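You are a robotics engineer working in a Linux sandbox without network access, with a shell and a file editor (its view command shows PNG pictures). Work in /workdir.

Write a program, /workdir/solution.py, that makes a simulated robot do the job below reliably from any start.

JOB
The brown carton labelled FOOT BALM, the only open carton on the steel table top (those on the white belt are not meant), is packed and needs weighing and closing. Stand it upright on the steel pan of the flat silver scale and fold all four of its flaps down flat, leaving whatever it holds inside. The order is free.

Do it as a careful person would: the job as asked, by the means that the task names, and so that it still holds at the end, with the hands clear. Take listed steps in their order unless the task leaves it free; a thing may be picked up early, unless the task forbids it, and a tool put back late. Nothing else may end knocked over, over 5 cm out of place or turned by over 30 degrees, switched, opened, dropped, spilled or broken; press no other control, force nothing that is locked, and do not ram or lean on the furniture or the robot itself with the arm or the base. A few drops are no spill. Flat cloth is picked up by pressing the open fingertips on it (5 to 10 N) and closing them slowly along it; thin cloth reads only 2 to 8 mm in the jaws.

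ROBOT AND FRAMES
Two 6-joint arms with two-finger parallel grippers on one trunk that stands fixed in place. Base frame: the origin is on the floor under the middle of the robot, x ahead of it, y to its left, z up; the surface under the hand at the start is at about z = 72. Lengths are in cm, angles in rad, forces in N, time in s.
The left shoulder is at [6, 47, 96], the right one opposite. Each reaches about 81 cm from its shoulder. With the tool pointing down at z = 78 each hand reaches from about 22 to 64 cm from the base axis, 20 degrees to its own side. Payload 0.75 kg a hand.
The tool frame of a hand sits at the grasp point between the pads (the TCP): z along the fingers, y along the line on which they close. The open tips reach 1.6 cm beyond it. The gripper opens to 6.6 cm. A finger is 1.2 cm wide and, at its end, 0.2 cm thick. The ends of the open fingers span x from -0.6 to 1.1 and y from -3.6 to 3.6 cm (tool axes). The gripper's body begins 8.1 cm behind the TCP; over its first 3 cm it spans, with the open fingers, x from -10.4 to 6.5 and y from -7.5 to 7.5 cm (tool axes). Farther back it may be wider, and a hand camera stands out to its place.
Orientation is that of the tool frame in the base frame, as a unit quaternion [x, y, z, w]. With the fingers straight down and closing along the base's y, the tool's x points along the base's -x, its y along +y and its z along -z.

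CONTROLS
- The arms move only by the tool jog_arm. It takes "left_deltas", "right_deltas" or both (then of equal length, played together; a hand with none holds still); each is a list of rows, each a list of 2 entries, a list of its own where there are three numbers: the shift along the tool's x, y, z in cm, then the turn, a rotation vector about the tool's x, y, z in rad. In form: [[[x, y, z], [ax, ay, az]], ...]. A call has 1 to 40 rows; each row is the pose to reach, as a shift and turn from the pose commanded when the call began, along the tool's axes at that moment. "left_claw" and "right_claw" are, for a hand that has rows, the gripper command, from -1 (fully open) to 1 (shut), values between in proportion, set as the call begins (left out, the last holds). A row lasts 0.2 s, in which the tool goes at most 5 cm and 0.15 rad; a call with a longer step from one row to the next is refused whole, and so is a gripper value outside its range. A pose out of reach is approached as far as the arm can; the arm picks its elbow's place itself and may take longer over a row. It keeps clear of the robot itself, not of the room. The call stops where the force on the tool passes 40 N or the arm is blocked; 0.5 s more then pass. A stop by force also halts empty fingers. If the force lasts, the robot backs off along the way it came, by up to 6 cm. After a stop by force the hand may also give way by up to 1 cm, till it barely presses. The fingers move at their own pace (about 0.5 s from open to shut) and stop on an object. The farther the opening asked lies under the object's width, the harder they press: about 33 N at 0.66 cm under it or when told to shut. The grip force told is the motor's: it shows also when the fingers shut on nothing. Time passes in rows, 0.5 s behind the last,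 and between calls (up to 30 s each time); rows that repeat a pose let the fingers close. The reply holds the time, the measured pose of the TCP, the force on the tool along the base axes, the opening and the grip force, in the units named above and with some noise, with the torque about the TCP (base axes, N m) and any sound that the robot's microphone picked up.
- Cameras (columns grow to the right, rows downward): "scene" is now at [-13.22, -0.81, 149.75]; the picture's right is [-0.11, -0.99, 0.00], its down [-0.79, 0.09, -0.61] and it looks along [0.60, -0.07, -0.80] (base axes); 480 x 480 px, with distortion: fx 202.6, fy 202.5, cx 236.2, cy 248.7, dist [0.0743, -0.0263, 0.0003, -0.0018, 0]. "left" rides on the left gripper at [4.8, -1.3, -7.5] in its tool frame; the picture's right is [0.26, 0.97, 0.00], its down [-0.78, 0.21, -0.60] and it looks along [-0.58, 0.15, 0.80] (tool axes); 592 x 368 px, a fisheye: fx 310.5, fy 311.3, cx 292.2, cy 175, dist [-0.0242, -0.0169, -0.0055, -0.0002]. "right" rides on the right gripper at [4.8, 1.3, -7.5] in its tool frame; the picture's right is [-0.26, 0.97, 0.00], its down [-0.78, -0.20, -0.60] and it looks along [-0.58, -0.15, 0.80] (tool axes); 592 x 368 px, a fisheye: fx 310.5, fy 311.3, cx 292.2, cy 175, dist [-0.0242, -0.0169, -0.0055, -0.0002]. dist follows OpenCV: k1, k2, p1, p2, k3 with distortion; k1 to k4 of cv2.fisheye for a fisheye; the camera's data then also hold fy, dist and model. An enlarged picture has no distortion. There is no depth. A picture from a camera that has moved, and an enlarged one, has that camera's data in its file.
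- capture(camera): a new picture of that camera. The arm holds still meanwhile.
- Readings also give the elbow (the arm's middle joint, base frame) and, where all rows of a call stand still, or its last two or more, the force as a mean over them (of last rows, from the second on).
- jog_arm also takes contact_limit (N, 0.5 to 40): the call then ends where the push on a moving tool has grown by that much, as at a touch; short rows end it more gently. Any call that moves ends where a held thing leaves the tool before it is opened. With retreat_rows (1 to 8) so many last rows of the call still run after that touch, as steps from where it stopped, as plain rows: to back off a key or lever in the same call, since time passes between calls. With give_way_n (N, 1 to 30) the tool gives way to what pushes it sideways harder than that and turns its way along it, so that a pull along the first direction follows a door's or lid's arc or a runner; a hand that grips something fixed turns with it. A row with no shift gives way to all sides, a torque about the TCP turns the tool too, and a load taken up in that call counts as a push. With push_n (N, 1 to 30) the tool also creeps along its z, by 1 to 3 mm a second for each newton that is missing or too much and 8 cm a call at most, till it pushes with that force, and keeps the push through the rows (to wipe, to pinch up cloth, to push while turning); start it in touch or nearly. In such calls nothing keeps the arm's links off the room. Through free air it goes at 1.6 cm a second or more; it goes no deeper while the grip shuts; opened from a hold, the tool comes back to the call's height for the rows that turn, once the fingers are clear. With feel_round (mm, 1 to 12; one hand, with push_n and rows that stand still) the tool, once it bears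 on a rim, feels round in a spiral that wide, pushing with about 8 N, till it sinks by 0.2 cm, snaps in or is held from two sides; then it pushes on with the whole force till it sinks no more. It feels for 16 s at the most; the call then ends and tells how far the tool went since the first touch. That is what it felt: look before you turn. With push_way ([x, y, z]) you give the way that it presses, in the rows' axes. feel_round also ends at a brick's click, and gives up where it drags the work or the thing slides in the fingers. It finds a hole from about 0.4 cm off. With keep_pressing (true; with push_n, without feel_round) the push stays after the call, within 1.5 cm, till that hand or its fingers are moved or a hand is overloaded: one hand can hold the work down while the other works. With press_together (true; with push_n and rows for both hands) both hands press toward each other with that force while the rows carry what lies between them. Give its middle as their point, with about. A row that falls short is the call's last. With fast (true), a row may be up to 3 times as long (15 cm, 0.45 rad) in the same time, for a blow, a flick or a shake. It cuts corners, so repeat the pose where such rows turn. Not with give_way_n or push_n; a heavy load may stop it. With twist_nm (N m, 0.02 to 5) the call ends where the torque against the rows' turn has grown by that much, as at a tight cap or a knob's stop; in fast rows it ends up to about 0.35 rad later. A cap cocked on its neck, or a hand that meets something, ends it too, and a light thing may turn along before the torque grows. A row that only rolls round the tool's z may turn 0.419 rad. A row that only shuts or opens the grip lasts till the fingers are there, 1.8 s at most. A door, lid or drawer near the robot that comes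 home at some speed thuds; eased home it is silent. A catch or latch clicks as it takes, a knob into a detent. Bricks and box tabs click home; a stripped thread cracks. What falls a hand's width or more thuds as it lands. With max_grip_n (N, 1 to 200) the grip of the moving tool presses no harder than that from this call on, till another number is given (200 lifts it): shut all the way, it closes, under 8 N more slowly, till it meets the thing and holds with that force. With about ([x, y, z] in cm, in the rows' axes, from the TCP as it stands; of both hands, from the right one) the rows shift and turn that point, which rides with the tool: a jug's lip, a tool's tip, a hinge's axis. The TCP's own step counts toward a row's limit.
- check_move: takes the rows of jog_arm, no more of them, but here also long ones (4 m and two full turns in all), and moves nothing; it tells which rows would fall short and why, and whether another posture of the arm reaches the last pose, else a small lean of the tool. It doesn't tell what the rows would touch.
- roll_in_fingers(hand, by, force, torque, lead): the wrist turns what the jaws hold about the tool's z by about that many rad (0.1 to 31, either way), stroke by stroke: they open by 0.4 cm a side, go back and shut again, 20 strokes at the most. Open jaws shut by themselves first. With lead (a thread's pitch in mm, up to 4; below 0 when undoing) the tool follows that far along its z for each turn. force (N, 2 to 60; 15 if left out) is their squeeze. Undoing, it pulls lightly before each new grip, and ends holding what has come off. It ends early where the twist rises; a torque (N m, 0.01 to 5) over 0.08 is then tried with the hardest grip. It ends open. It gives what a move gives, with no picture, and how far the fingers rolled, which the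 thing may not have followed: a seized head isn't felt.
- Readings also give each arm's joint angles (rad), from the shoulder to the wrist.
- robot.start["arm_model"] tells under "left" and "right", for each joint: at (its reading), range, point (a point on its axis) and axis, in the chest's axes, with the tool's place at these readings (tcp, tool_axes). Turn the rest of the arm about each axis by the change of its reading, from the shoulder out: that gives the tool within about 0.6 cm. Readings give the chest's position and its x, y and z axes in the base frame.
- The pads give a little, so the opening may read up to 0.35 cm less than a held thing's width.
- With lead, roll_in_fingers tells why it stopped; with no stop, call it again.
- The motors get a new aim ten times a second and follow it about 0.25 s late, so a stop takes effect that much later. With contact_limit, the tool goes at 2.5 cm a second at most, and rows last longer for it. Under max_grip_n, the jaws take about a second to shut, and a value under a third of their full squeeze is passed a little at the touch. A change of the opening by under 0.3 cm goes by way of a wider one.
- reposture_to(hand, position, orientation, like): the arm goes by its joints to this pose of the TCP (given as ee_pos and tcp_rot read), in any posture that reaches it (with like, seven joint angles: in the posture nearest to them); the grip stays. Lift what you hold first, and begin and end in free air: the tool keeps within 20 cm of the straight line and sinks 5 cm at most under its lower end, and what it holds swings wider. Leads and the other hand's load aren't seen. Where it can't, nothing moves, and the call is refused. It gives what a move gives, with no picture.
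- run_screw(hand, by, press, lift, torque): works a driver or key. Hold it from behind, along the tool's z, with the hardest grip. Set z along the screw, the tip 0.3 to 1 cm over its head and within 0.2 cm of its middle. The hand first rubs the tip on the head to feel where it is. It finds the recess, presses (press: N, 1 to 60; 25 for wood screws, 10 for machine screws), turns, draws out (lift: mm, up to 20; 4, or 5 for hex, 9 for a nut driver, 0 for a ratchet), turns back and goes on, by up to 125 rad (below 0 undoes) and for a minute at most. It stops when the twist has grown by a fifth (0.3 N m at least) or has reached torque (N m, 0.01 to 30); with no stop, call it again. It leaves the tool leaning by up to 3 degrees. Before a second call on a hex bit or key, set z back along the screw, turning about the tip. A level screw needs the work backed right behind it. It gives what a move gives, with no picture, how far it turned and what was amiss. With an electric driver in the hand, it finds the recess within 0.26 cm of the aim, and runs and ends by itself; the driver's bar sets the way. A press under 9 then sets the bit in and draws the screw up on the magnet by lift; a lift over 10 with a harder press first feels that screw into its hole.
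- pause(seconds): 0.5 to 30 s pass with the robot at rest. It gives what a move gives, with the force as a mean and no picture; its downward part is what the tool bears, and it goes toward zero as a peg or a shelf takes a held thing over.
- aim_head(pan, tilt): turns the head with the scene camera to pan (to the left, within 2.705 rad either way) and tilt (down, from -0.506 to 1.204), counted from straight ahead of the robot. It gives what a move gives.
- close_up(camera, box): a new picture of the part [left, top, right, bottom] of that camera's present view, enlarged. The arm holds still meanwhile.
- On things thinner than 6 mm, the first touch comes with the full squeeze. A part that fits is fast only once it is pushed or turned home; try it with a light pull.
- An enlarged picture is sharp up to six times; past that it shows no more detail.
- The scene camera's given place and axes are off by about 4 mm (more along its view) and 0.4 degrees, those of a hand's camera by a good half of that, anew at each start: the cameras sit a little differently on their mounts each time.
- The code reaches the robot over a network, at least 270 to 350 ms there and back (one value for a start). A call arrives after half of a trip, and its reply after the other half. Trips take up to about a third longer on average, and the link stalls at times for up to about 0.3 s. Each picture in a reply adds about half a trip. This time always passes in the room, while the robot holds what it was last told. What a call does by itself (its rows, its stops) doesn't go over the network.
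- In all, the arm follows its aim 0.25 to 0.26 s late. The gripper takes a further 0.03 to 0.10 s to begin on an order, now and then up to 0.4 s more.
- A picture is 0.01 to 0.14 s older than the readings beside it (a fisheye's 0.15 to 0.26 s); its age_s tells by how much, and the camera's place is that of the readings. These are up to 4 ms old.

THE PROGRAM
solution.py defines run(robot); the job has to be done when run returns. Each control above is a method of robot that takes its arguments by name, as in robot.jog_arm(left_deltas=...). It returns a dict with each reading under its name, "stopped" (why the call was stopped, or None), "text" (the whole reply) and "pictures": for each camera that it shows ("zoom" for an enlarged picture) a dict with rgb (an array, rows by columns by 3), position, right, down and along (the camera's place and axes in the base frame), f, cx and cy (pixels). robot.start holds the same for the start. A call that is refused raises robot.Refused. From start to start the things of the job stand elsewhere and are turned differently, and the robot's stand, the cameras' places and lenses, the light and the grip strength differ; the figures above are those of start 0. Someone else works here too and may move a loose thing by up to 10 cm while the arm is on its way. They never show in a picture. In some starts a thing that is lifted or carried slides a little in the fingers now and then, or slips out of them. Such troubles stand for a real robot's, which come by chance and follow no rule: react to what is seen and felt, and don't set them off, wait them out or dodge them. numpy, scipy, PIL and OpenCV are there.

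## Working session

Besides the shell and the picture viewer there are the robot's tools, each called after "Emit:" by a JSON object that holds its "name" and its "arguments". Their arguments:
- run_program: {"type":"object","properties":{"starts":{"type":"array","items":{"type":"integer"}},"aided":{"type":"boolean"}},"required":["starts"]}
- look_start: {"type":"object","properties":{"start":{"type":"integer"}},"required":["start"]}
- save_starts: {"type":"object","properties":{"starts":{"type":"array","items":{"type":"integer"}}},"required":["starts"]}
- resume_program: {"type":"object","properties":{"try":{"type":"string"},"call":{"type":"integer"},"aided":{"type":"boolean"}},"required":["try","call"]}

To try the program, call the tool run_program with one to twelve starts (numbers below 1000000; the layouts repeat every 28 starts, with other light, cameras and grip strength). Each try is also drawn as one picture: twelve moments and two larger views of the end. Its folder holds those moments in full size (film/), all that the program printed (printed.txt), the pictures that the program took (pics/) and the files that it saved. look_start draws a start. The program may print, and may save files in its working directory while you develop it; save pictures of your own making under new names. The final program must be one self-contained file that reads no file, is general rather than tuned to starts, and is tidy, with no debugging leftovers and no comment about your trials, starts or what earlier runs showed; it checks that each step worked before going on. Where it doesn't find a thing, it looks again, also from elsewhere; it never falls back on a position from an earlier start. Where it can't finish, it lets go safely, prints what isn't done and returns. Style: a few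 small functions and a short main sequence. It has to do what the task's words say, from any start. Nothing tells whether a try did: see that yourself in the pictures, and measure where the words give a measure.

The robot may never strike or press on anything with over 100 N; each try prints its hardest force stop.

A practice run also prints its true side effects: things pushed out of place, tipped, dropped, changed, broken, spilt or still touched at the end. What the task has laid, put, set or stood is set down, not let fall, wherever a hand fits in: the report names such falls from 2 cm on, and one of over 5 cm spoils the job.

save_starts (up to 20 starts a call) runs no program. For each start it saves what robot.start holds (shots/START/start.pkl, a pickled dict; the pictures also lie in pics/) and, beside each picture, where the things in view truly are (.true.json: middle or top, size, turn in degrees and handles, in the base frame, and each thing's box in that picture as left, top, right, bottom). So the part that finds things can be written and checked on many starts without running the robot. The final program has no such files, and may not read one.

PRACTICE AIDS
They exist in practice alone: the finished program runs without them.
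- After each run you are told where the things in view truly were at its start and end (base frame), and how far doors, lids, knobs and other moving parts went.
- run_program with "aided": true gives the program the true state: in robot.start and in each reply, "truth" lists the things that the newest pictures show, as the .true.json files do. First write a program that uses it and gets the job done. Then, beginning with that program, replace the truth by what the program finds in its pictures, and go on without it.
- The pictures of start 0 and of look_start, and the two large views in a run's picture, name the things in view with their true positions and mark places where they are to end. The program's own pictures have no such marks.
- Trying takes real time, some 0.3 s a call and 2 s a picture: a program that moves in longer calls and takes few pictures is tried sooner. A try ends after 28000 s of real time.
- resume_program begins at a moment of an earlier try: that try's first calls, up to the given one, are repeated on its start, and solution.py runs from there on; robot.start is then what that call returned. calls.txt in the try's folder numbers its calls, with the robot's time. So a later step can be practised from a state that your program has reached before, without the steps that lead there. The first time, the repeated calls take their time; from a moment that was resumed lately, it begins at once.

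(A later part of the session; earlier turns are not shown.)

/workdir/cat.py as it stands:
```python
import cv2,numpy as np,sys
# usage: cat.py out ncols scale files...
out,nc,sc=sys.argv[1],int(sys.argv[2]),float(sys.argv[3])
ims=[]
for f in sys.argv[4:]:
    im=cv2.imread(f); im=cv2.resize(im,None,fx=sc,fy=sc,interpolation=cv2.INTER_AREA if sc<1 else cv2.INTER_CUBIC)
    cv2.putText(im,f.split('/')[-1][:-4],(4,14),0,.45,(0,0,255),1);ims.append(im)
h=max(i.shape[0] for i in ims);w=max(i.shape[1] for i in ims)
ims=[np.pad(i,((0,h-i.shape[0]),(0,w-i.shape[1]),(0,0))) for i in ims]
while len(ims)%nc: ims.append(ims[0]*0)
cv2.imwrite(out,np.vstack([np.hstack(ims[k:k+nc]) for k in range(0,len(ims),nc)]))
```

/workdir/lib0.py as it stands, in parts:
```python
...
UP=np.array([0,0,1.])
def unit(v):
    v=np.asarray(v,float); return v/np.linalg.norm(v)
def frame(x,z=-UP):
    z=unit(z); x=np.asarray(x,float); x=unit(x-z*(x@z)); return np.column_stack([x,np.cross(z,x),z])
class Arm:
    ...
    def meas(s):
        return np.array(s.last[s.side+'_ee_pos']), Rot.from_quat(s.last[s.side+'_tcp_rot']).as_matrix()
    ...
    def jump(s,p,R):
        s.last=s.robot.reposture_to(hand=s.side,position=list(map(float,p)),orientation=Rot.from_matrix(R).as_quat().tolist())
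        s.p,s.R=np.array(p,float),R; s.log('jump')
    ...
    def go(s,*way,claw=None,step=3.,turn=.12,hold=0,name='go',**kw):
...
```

Emit:
{"name": "run_program", "arguments": {"starts": [2], "aided": true}}

```text
start 2: the program ran to its end; ended at 110 s after 60 calls; force stops 0; side effects: none; picture: runs/004_start2/film.png
truly, at the start (base frame, cm): cardboard carton middle [30.3, 0.1, 77.7], turned -170.0 degrees; check scale pan top [34.8, -27.0, 73.8], turned -90.0 degrees; left carton flap middle [39.5, 1.7, 86.5], turned to 0.0 degrees (shut 90.0, open 0.0); right carton flap middle [20.7, -1.5, 86.5], turned to -7.0 degrees (shut 90.0, open 0.0); front carton flap middle [29.0, 7.5, 86.8], turned to -10.0 degrees (shut 90.0, open 0.0); back carton flap middle [31.5, -7.0, 86.8], turned to -4.0 degrees (shut 90.0, open 0.0); tube cap middle [36.4, 4.3, 74.5], turned -80.0 degrees; foot balm tube middle [28.6, 2.9, 73.6], turned -80.0 degrees; check scale middle [33.0, -27.0, 72.9], turned -90.0 degrees; foot balm tube middle [32.0, -2.8, 73.6], turned 100.0 degrees; tube cap middle [24.2, -4.1, 74.5], turned 100.0 degrees; tube cap middle [51.2, -27.6, 74.0], turned -89.0 degrees; check scale tare button middle [23.1, -34.1, 73.9], slid to -0.0 (shut 0.0, open 0.2); body cream tube middle [57.4, -21.0, 73.0], turned -87.0 degrees; body cream tube middle [59.1, -27.5, 73.0], turned -89.0 degrees; body cream tube middle [57.4, -34.0, 73.0], turned -94.0 degrees
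truly, at the end (base frame, cm): cardboard carton middle [34.5, -27.2, 79.5], turned -179.0 degrees; check scale pan top [34.8, -27.0, 73.8], turned -90.0 degrees; left carton flap middle [40.8, -27.1, 83.7], turned to 112.2 degrees (shut 90.0, open 0.0); right carton flap middle [28.4, -27.3, 84.1], turned to 104.3 degrees (shut 90.0, open 0.0); front carton flap middle [34.5, -23.6, 85.3], turned to 90.5 degrees (shut 90.0, open 0.0); back carton flap middle [34.6, -30.8, 85.3], turned to 90.6 degrees (shut 90.0, open 0.0); foot balm tube middle [35.8, -30.3, 75.4], turned 91.0 degrees; tube cap middle [27.9, -30.5, 76.3], turned 91.0 degrees; foot balm tube middle [33.3, -24.2, 75.4], turned -89.0 degrees; tube cap middle [41.2, -24.1, 76.3], turned -89.0 degrees; check scale middle [33.0, -27.0, 72.9], turned -90.0 degrees; check scale tare button middle [23.1, -34.1, 73.9], slid to -0.0 (shut 0.0, open 0.2); tube cap middle [51.2, -27.6, 74.0], turned -89.0 degrees; body cream tube middle [59.1, -27.5, 73.0], turned -89.0 degrees; body cream tube middle [57.4, -34.0, 73.0], turned -94.0 degrees; body cream tube middle [57.4, -21.0, 73.0], turned -87.0 degrees
truly, parts that move: left carton flap turns from 90 (shut) to 0 (open) degrees: 0 at the start, 0 to 112.5 on the way, 112.2 at the end; right carton flap turns from 90 (shut) to 0 (open) degrees: -7 at the start, -7 to 104.4 on the way, 104.3 at the end; front carton flap turns from 90 (shut) to 0 (open) degrees: -10 at the start, -10 to 90.8 on the way, 90.5 at the end; back carton flap turns from 90 (shut) to 0 (open) degrees: -4 at the start, -4 to 90.8 on the way, 90.6 at the end; check scale tare button slides from 0 (shut) to 2 (open) mm: -0 at the start, -0 to -0 on the way, -0 at the end; carton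 belt button slides from 0 (shut) to 4 (open) mm: -0 at the start, -0 to -0 on the way, -0 at the end
 [ 0.06 -0.14 -0.71] rerr [-1.38  0.91 -0.15] F [7.8, 8.2, 2.6] open 0.0 gf 25.2 stop None []
[57.9] right down cmd [ 22.05 -27.23  90.21] err [0.05 0.02 0.02] rerr [-0.23  0.11  0.08] F [1.6, 0.4, 6.6] open 0.0 gf 25.2 stop None []
[62.0] right arc cmd [ 29.67 -27.15  85.92] err [-0.07  0.02 -0.03] rerr [-0.23  0.23  0.08] F [0.8, 1.9, 6.5] open 0.0 gf 24.9 stop None ['heard: thud']
TRUTH pressed right 100 [34.6, -27.1, 79.5] yaw -179.0 tilt 0 foot [73.8, 85.1] [112.4, 103.2, -9.6, -0.9]
[64.2] right up cmd [ 29.67 -27.15  97.  ] err [-0.2  -0.24 -1.16] rerr [-1.38  1.6  -0.04] F [0.6, 0.3, -7.7] open 0.0 gf 24.9 stop None []
TRUTH released [34.6, -27.1, 79.5] yaw -179.0 tilt 0 foot [73.8, 85.1] [112.4, 104.4, -9.6, -0.9]
TRUTH later [34.6, -27.1, 79.5] yaw -179.0 tilt 0 foot [73.8, 85.1] [112.4, 104.4, -9.6, -0.9]
[80.0] right over cmd [ 34.45 -16.9   97.  ] err [-0.15 -0.4  -0.57] rerr [-0.65  0.48 -0.83] F [-9.3, -11.3, -3.1] open 0.0 gf 25.2 stop None []
[81.5] right down cmd [ 34.45 -16.9   90.49] err [-0.05 -0.02  0.06] rerr [-0.41  0.24 -0.18] F [2.1, 0.6, 5.7] open 0.0 gf 24.6 stop None []
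[85.4] right arc cmd [ 34.57 -24.7   87.1 ] err [-0.22  0.13 -0.13] rerr [-0.25  0.57  0.06] F [4.3, 6.5, 12.3] open 0.0 gf 24.7 stop None ['heard: thud']
TRUTH pressed front 90 [34.6, -27.1, 79.5] yaw -179.0 tilt 0 foot [73.8, 85.1] [112.3, 104.3, 90.8, -0.9]
[87.7] right up cmd [ 34.57 -24.7   97.  ] err [-0.36 -0.1  -1.65] rerr [-1.31  1.94 -0.02] F [0.3, 0.9, -8.4] open 0.0 gf 25.0 stop None []
TRUTH released [34.5, -27.2, 79.5] yaw -179.0 tilt 0 foot [73.8, 85.1] [112.3, 104.3, 90.6, -0.9]
[90.2] right over cmd [ 34.78 -36.97  97.  ] err [-0.12  0.12 -0.8 ] rerr [-0.75  1.69 -0.02] F [12.4, 5.8, 1.8] open 0.0 gf 24.7 stop None []
[91.7] right down cmd [ 34.78 -36.97  90.86] err [-0.1  -0.04  0.04] rerr [-0.08  0.24  0.15] F [1.8, -0.4, 6.0] open 0.0 gf 24.8 stop None []
[95.7] right arc cmd [ 34.57 -29.74  86.32] err [ 0.1  -0.24  0.62] rerr [-0.08 -0.08 -0.02] F [-0.5, -2.6, 26.4] open 0.0 gf 24.7 stop None ['heard: thud']
TRUTH pressed back 100 [34.6, -27.2, 79.5] yaw -179.0 tilt 0 foot [73.8, 85.1] [112.2, 104.3, 90.5, 90.8]
[97.9] right up cmd [ 34.57 -29.74  97.  ] err [-0.24 -0.26 -1.44] rerr [-1.32  1.93  0.15] F [0.5, -0.7, -8.7] open 0.0 gf 25.1 stop None []
TRUTH released [34.5, -27.2, 79.5] yaw -179.0 tilt 0 foot [73.8, 85.1] [112.2, 104.3, 90.5, 90.6]
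TRUTH later [34.5, -27.2, 79.5] yaw -179.0 tilt 0 foot [73.8, 85.1] [112.2, 104.3, 90.5, 90.6]
```

```bash
cd /workdir; cat runs/004_start2/printed.txt | cut -c1-220; cd runs/004_start2/pics; ls *.png | tr '\n' ' '; python3 ../../../cat.py ../../../v/a.png 5 0.8 *zoom.png
```

```text
[1.7] left jump cmd [ 33.  35. 105.] err [ 0.21 -0.19 -0.72] rerr [0.57 1.49 0.  ] F [10.9, -4.8, 6.3] open 6.6 gf 0.0 stop None []
[3.1] right jump cmd [ 33. -25. 105.] err [ 0.18  0.3  -1.07] rerr [-1.15  1.37  0.  ] F [11.2, 10.6, 4.5] open 6.6 gf 0.0 stop None []
TRUTH start [30.3, 0.1, 77.7] yaw -170.0 tilt 0 foot [72.0, 83.3] [0.0, -7.0, -10.0, -4.0]
[7.4] right go cmd [31.5 -6.8 96. ] err [ 0.01 -0.67 -0.51] rerr [-0.96  0.49 -0.1 ] F [-8.3, -14.5, -2.6] open 4.0 gf 0.0 stop None []
[9.7] right go cmd [31.5 -6.8 82.5] err [0.1  0.1  0.41] rerr [ 0.36 -0.2  -0.23] F [2.2, 3.4, 12.6] open 4.0 gf 0.0 stop None []
TRUTH down [30.3, 0.1, 77.7] yaw -170.0 tilt 0 foot [72.0, 83.3] [-0.0, -7.0, -10.0, -2.1]
[12.7] right go cmd [31.5 -6.8 82.5] err [0.07 0.25 0.42] rerr [ 0.6  -0.29 -0.23] F [0.5, 2.7, 12.8] open 0.2 gf 32.1 stop None []
TRUTH shut [30.3, 0.0, 77.7] yaw -170.0 tilt 0 foot [72.0, 83.4] [0.0, -7.0, -9.7, -0.7]
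[15.7] right go cmd [31.5 -6.8 87. ] err [-0.41 -0.76 -2.79] rerr [-3.12  1.46 -0.22] F [0.6, -1.1, -11.2] open 0.2 gf 32.4 stop None []
TRUTH lifted [29.6, -1.4, 78.5] yaw -170.0 tilt 5 foot [72.0, 85.1] [-0.0, -7.0, -9.7, -1.7]
[20.0] right go cmd [ 34.81 -34.    87.  ] err [-0.37  0.06 -1.06] rerr [-1.15  1.95  0.11] F [12.5, 6.7, -7.4] open 0.2 gf 31.9 stop None []
TRUTH carried [33.9, -27.5, 80.3] yaw -179.0 tilt 4 foot [73.8, 86.8] [-0.0, -7.0, -9.7, -3.1]
[22.2] right go cmd [ 34.81 -34.    84.3 ] err [0.08 0.06 0.4 ] rerr [-0.   -0.23 -0.  ] F [1.3, 1.6, 16.0] open 0.2 gf 32.0 stop None []
TRUTH set [34.6, -27.1, 79.5] yaw -179.0 tilt 0 foot [73.8, 85.1] [-0.0, -7.0, -9.7, -0.5]
[25.6] right go cmd [ 34.81 -34.    84.3 ] err [0.1  0.05 0.44] rerr [-0.11 -0.23  0.  ] F [2.7, 0.7, 0.9] open 4.27 gf 0.1 stop None []
[28.1] right go cmd [ 34.81 -34.   100.  ] err [-0.18 -0.03 -1.33] rerr [-0.8   1.95  0.  ] F [0.5, 1.1, -8.2] open 4.27 gf 0.1 stop None []
TRUTH free [34.6, -27.1, 79.5] yaw -179.0 tilt 0 foot [73.8, 85.1] [-0.0, -7.0, -9.6, -0.9]
[30.7] right over cmd [ 46.62 -26.97  97.  ] err [-0.39 -0.14 -0.53] rerr [-0.46  0.69 -0.16] F [-13.8, -7.7, -4.4] open 0.0 gf 25.4 stop None []
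[32.2] right down cmd [ 46.62 -26.97  90.49] err [-0.1   0.06 -0.13] rerr [-0.35  0.34 -0.27] F [2.5, 1.6, 6.0] open 0.0 gf 25.0 stop None []
[34.9] right arc cmd [ 41.35 -27.03  89.82] err [-0.14 -0.25 -1.53] rerr [-1.27  1.94 -0.16] F [15.5, 7.7, -2.8] open 0.0 gf 25.6 stop None []
TRUTH pressed left 45 [34.6, -27.1, 79.5] yaw -179.0 tilt 0 foot [73.8, 85.1] [66.2, -7.0, -9.6, -0.9]
[36.9] right up cmd [ 41.35 -27.03  97.  ] err [-0.23 -0.21 -1.88] rerr [-1.39  2.28 -0.16] F [-0.1, -1.4, -9.0] open 0.0 gf 25.2 stop None []
TRUTH released [34.6, -27.1, 79.5] yaw -179.0 tilt 0 foot [73.8, 85.1] [66.3, -7.0, -9.6, -0.9]
[38.8] right over cmd [ 42.06 -27.02  97.  ] err [-0.36 -0.   -1.06] rerr [-0.81  1.26 -0.16] F [-8.1, -3.5, -5.8] open 0.0 gf 24.6 stop None []
[40.3] right down cmd [ 42.06 -27.02  90.3 ] err [ 0.    0.13 -0.  ] rerr [-0.23  0.34 -0.16] F [1.9, 1.6, 6.1] open 0.0 gf 24.9 stop None []
[42.8] right arc cmd [ 39.4  -27.05  86.7 ] err [-0.1  -0.14 -0.54] rerr [-0.58  0.8  -0.16] F [7.0, 1.8, 3.0] open 0.0 gf 25.7 stop None ['heard: thud']
TRUTH pressed left 90 [34.6, -27.1, 79.5] yaw -179.0 tilt 0 foot [73.8, 85.1] [97.4, -7.0, -9.6, -0.9]
[45.0] right up cmd [ 39.4  -27.05  97.  ] err [-0.26 -0.2  -1.76] rerr [-1.39  2.05 -0.16] F [0.0, -0.4, -8.3] open 0.0 gf 25.1 stop None []
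TRUTH released [34.6, -27.1, 79.5] yaw -179.0 tilt 0 foot [73.8, 85.1] [97.5, -7.0, -9.6, -0.9]
[46.9] right over cmd [ 42.06 -27.02  97.  ] err [-0.44 -0.13 -0.43] rerr [-0.46  0.57 -0.16] F [-12.4, -5.7, -5.0] open 0.0 gf 24.2 stop None []
[48.4] right down cmd [ 42.06 -27.02  90.3 ] err [-0.07  0.01 -0.01] rerr [-0.35  0.34 -0.16] F [1.8, 1.0, 5.7] open 0.0 gf 25.2 stop None []
[51.2] right arc cmd [ 39.6  -27.05  85.15] err [-0.12 -0.02 -0.1 ] rerr [-0.34  0.23 -0.16] F [2.0, 0.4, 6.4] open 0.0 gf 24.9 stop None []
TRUTH pressed left 110 [34.6, -27.1, 79.5] yaw -179.0 tilt 0 foot [73.8, 85.1] [112.4, -7.0, -9.6, -0.9]
[53.6] right up cmd [ 39.6  -27.05  97.  ] err [-0.29 -0.13 -1.82] rerr [-1.39  2.05 -0.16] F [0.1, -1.0, -8.0] open 0.0 gf 25.0 stop None []
TRUTH released [34.6, -27.1, 79.5] yaw -179.0 tilt 0 foot [73.8, 85.1] [112.5, -7.0, -9.6, -0.9]
[56.4] right over cmd [ 22.05 -27.23  97.  ] err [ 0.06 -0.14 -0.71] rerr [-1.38  0.91 -0.15] F [7.8, 8.2, 2.6] open 0.0 gf 25.2 stop None []
[57.9] right down cmd [ 22.05 -27.23  90.21] err [0.05 0.02 0.02] rerr [-0.23  0.11  0.08] F [1.6, 0.4, 6.6] open 0.0 gf 25.2 stop None []
[62.0] right arc cmd [ 29.67 -27.15  85.92] err [-0.07  0.02 -0.03] rerr [-0.23  0.23  0.08] F [0.8, 1.9, 6.5] open 0.0 gf 24.9 stop None ['heard: thud']
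TRUTH pressed right 100 [34.6, -27.1, 79.5] yaw -179.0 tilt 0 foot [73.8, 85.1] [112.4, 103.2, -9.6, -0.9]
[64.2] right up cmd [ 29.67 -27.15  97.  ] err [-0.2  -0.24 -1.16] rerr [-1.38  1.6  -0.04] F [0.6, 0.3, -7.7] open 0.0 gf 24.9 stop None []
TRUTH released [34.6, -27.1, 79.5] yaw -179.0 tilt 0 foot [73.8, 85.1] [112.4, 104.4, -9.6, -0.9]
TRUTH later [34.6, -27.1, 79.5] yaw -179.0 tilt 0 foot [73.8, 85.1] [112.4, 104.4, -9.6, -0.9]
[80.0] right over cmd [ 34.45 -16.9   97.  ] err [-0.15 -0.4  -0.57] rerr [-0.65  0.48 -0.83] F [-9.3, -11.3, -3.1] open 0.0 gf 25.2 stop None []
[81.5] right down cmd [ 34.45 -16.9   90.49] err [-0.05 -0.02  0.06] rerr [-0.41  0.24 -0.18] F [2.1, 0.6, 5.7] open 0.0 gf 24.6 stop None []
[85.4] right arc cmd [ 34.57 -24.7   87.1 ] err [-0.22  0.13 -0.13] rerr [-0.25  0.57  0.06] F [4.3, 6.5, 12.3] open 0.0 gf 24.7 stop None ['heard: thud']
TRUTH pressed front 90 [34.6, -27.1, 79.5] yaw -179.0 tilt 0 foot [73.8, 85.1] [112.3, 104.3, 90.8, -0.9]
[87.7] right up cmd [ 34.57 -24.7   97.  ] err [-0.36 -0.1  -1.65] rerr [-1.31  1.94 -0.02] F [0.3, 0.9, -8.4] open 0.0 gf 25.0 stop None []
TRUTH released [34.5, -27.2, 79.5] yaw -179.0 tilt 0 foot [73.8, 85.1] [112.3, 104.3, 90.6, -0.9]
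[90.2] right over cmd [ 34.78 -36.97  97.  ] err [-0.12  0.12 -0.8 ] rerr [-0.75  1.69 -0.02] F [12.4, 5.8, 1.8] open 0.0 gf 24.7 stop None []
[91.7] right down cmd [ 34.78 -36.97  90.86] err [-0.1  -0.04  0.04] rerr [-0.08  0.24  0.15] F [1.8, -0.4, 6.0] open 0.0 gf 24.8 stop None []
[95.7] right arc cmd [ 34.57 -29.74  86.32] err [ 0.1  -0.24  0.62] rerr [-0.08 -0.08 -0.02] F [-0.5, -2.6, 26.4] open 0.0 gf 24.7 stop None ['heard: thud']
TRUTH pressed back 100 [34.6, -27.2, 79.5] yaw -179.0 tilt 0 foot [73.8, 85.1] [112.2, 104.3, 90.5, 90.8]
[97.9] right up cmd [ 34.57 -29.74  97.  ] err [-0.24 -0.26 -1.44] rerr [-1.32  1.93  0.15] F [0.5, -0.7, -8.7] open 0.0 gf 25.1 stop None []
TRUTH released [34.5, -27.2, 79.5] yaw -179.0 tilt 0 foot [73.8, 85.1] [112.2, 104.3, 90.5, 90.6]
TRUTH later [34.5, -27.2, 79.5] yaw -179.0 tilt 0 foot [73.8, 85.1] [112.2, 104.3, 90.5, 90.6]
000_left.png 000_right.png 000_scene.png 004_zoom.png 008_zoom.png 009_right.png 012_zoom.png 013_right.png 015_zoom.png 018_zoom.png 020_zoom.png 024_zoom.png 029_zoom.png 032_zoom.png 037_zoom.png 039_zoom.png 044_zoom.png 047_zoom.png 052_zoom.png 054_zoom.png 057_zoom.png 062_zoom.png 065_zoom.png 070_zoom.png 072_zoom.png 075_zoom.png 
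```

View /workdir/v/a.png

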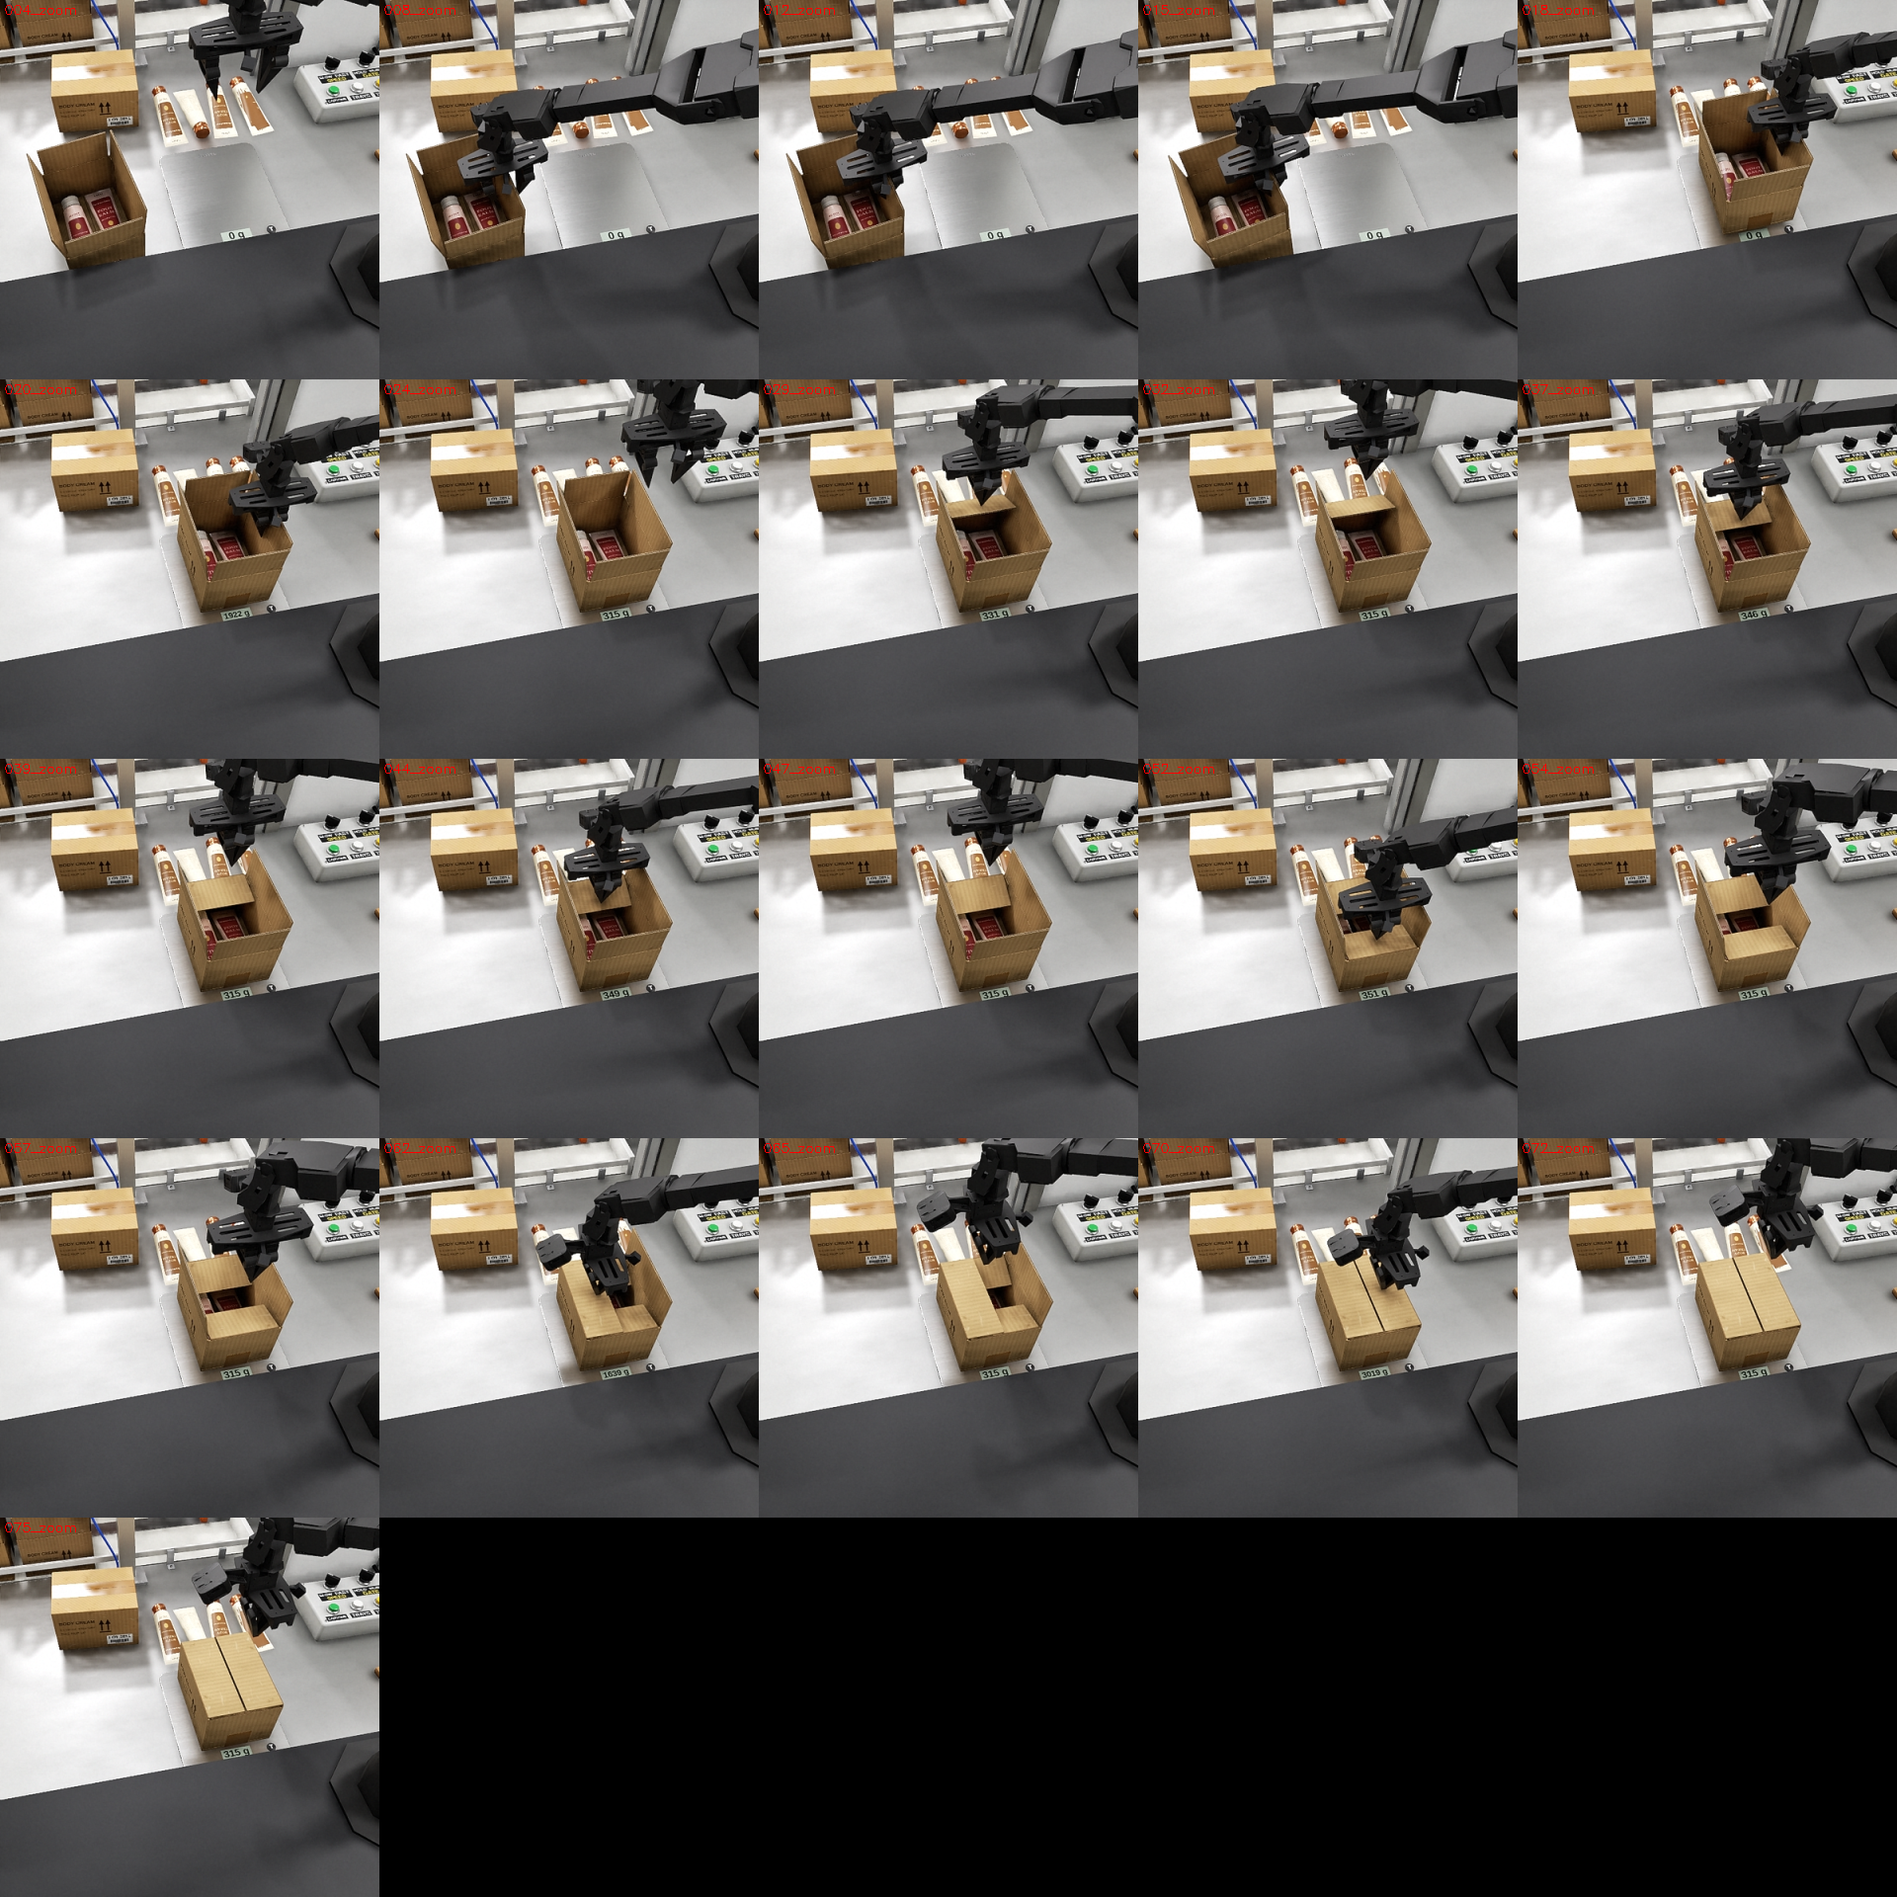

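```bash
cd /workdir && cat > e2.py <<'E'
import cv2, pickle
SH={'left':np.array([6,47,96.]),'right':np.array([6,-47,96.])}
PARK={'left':[28,42,106],'right':[28,-45,106]}
def project(cam,P):
    d=np.atleast_2d(P)-cam['position']; z=d@cam['along']; x=d@cam['right']/z; y=d@cam['down']/z
    if 'dist' in cam:
        k1,k2,p1,p2,k3=cam['dist']; r2=x*x+y*y; g=1+k1*r2+k2*r2*r2; x,y=x*g,y*g
    return np.column_stack([cam['cx']+cam['f']*x,cam['cy']+cam['f']*y])
class Eye:
    def __init__(s,robot):
        s.robot=robot; robot.aim_head(pan=-0.1,tilt=0.95); s.cam=robot.capture(camera='scene')['pictures']['scene']; s.n=0; s.T={}; s.arms=[]
    def zoom(s,P,span,tag):
        u,v=project(s.cam,P)[0]; h=span/2*s.cam['f']/((P-s.cam['position'])@s.cam['along'])
        r=s.robot.close_up(camera='scene',box=[int(u-h),int(v-h),int(u-h)+int(2*h),int(v-h)+int(2*h)])
        for t in r['truth']: s.T[t['name']]=t
        pickle.dump(dict(pic=r['pictures']['zoom'],truth=r['truth'],tag=tag,tcp={a.side:a.meas() for a in s.arms}),open(f'd{s.n:02d}_{tag}.pkl','wb')); s.n+=1
        c=s.T['cardboard carton']
        print('TRUTH',tag,c['centre'],'yaw',c['yaw'],'tilt',c['tilt'],'foot',c['foot_top_z'],[s.T.get(k+' carton flap',{}).get('now') for k in('left','right','front','back')],'pan',s.T.get('check scale pan',{}).get('top'))
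        return s.T
    def carton(s,tag):
        return s.zoom(np.array(s.T['cardboard carton']['centre'])+[0,0,3],42,tag)
def rz(a): return Rot.from_rotvec([0,0,a]).as_matrix()
def wrap(a,p=2*np.pi): return (a+p/2)%p-p/2
def walls(T):
    c=np.array(T['cardboard carton']['centre'])
    return c,[(np.array(T[n+' carton flap']['pivot']),T[n+' carton flap']['now']) for n in('front','back')]
def reach(side,p): return np.linalg.norm(p+20*UP-SH[side])
def carry(a,eye,goal,yaws,floor):
    for k in range(4):
        c,ws=walls(eye.T); pv,ang=min(ws,key=lambda w:reach(a.side,w[0]))
        n=unit((pv-c)*[1,1,0]); na=np.arctan2(n[1],n[0])
        turn=min((wrap(y-na) for y in yaws),key=abs)
        back=(SH[a.side]-(pv+goal)/2); ax=np.cross(UP,n); ax=ax if (rz(turn/2)@ax)@back>0 else -ax
        R=frame(ax); over=np.array([*(pv+n*.4)[:2],96.])
        a.go([*a.p[:2],max(a.p[2],99)],(over+[0,0,1],R),over,claw=-.6,name='over',step=4,turn=.15)
        c0=c; c,_=walls(eye.carton('over'))
        if np.linalg.norm(c-c0)<1: break
        print('MOVED')
    a.go([*over[:2],pv[2]+2],step=2,name='down')
    a.go([*pv[:2],pv[2]-1.3],step=.5,name='deep',contact_limit=6)
    a.go(hold=4,claw=1,name='shut'); eye.carton('shut')
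    p0,_=a.meas(); off=(pv-c)*[1,1,0]
    want=p0[2]+4.0
    a.go(a.p+[0,0,5.5],step=1,name='lift')
    a.go(a.p+[0,0,want-a.meas()[0][2]],step=.5,name='lift2'); eye.carton('lifted')
    mid=np.array([np.clip(c[0],34,max(goal[0],34)),c[1],0]); g=np.array([*goal[:2],0])
    legs=[(mid,0)]+[(mid+(g-mid)*f,turn*f) for f in(1/3,2/3,1)]
    for q,t in legs:
        z=a.p[2]+want-a.meas()[0][2]
        if not a.go((q+rz(t)@off+z*UP,rz(t)@R),step=1.5,turn=.08,name='carry'): break
        eye.carton('carry')
    a.go([*a.p[:2],p0[2]+floor-72+1.2],step=.7,name='lower')
    a.go([*a.p[:2],p0[2]+floor-72-.3],step=.3,name='set',contact_limit=6); eye.carton('set')
    a.go(hold=3,claw=-.3,name='open')
    a.go([*a.p[:2],100],step=2,name='up')
def fold(a,eye,name,upto,r=4.8):
    T=eye.T; f=T[name+' carton flap']; c=np.array(T['cardboard carton']['centre']); pv=np.array(f['pivot'])
    inn=unit((c-pv)*[1,1,0]); x=inn if inn@(SH['right']-c)>0 else -inn
    R=frame(x)
    def at(deg):
        t=np.radians(deg); d=inn*np.sin(t)+UP*np.cos(t); n=-inn*np.cos(t)+UP*np.sin(t)
        return pv+r*d+0.2*n+1.6*UP-inn*0.7*max(np.cos(t),0)+UP*1.2*max(np.cos(t),0)
    st=min(f['now'],60)-25
    p=at(st)
    a.go([*a.p[:2],98],([*p[:2],98],R),claw=1,name='over',step=4,turn=.15)
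    a.go(p,*[at(d) for d in np.arange(st+10,upto-2,7)],at(upto),name='arc')
    a.go([*a.p[:2],98],name='up')
    eye.carton('fold_%s_%d'%(name,upto))
def run(robot):
    L,A=Arm(robot,'left'),Arm(robot,'right')
    for a in (L,A): a.jump(PARK[a.side],frame([-1,0,0]))
    eye=Eye(robot); eye.arms=[L,A]
    T=eye.zoom(np.array([42,-2,76.]),105,'wide')
    pan=np.array(T['check scale pan']['top']); eye.zoom(pan-[1.8,0,0],50,'scale'); eye.carton('start')
    for k in range(5):
        c,ws=walls(eye.T); pan=np.array(eye.T['check scale pan']['top'])
        if np.linalg.norm((c-pan)[:2])<1.5: break
        if min(reach('right',w[0]) for w in ws)<56:
            carry(A,eye,pan,[0,np.pi],73.8)
        else:
            carry(L,eye,np.array([33,max(pan[1]+21,0),72]),[np.pi/2],72)
            L.go((PARK['left'],frame([-1,0,0])),step=4,turn=.15,name='park')
        eye.carton('free')
    fold(A,eye,'left',70); fold(A,eye,'right',80)
    fold(A,eye,'front',86); fold(A,eye,'back',86)
    A.go((PARK['right'],frame([-1,0,0])),step=4,turn=.15,name='park'); eye.carton('end')
E
cat lib0.py e2.py > solution.py
```

```text
(no output)
```

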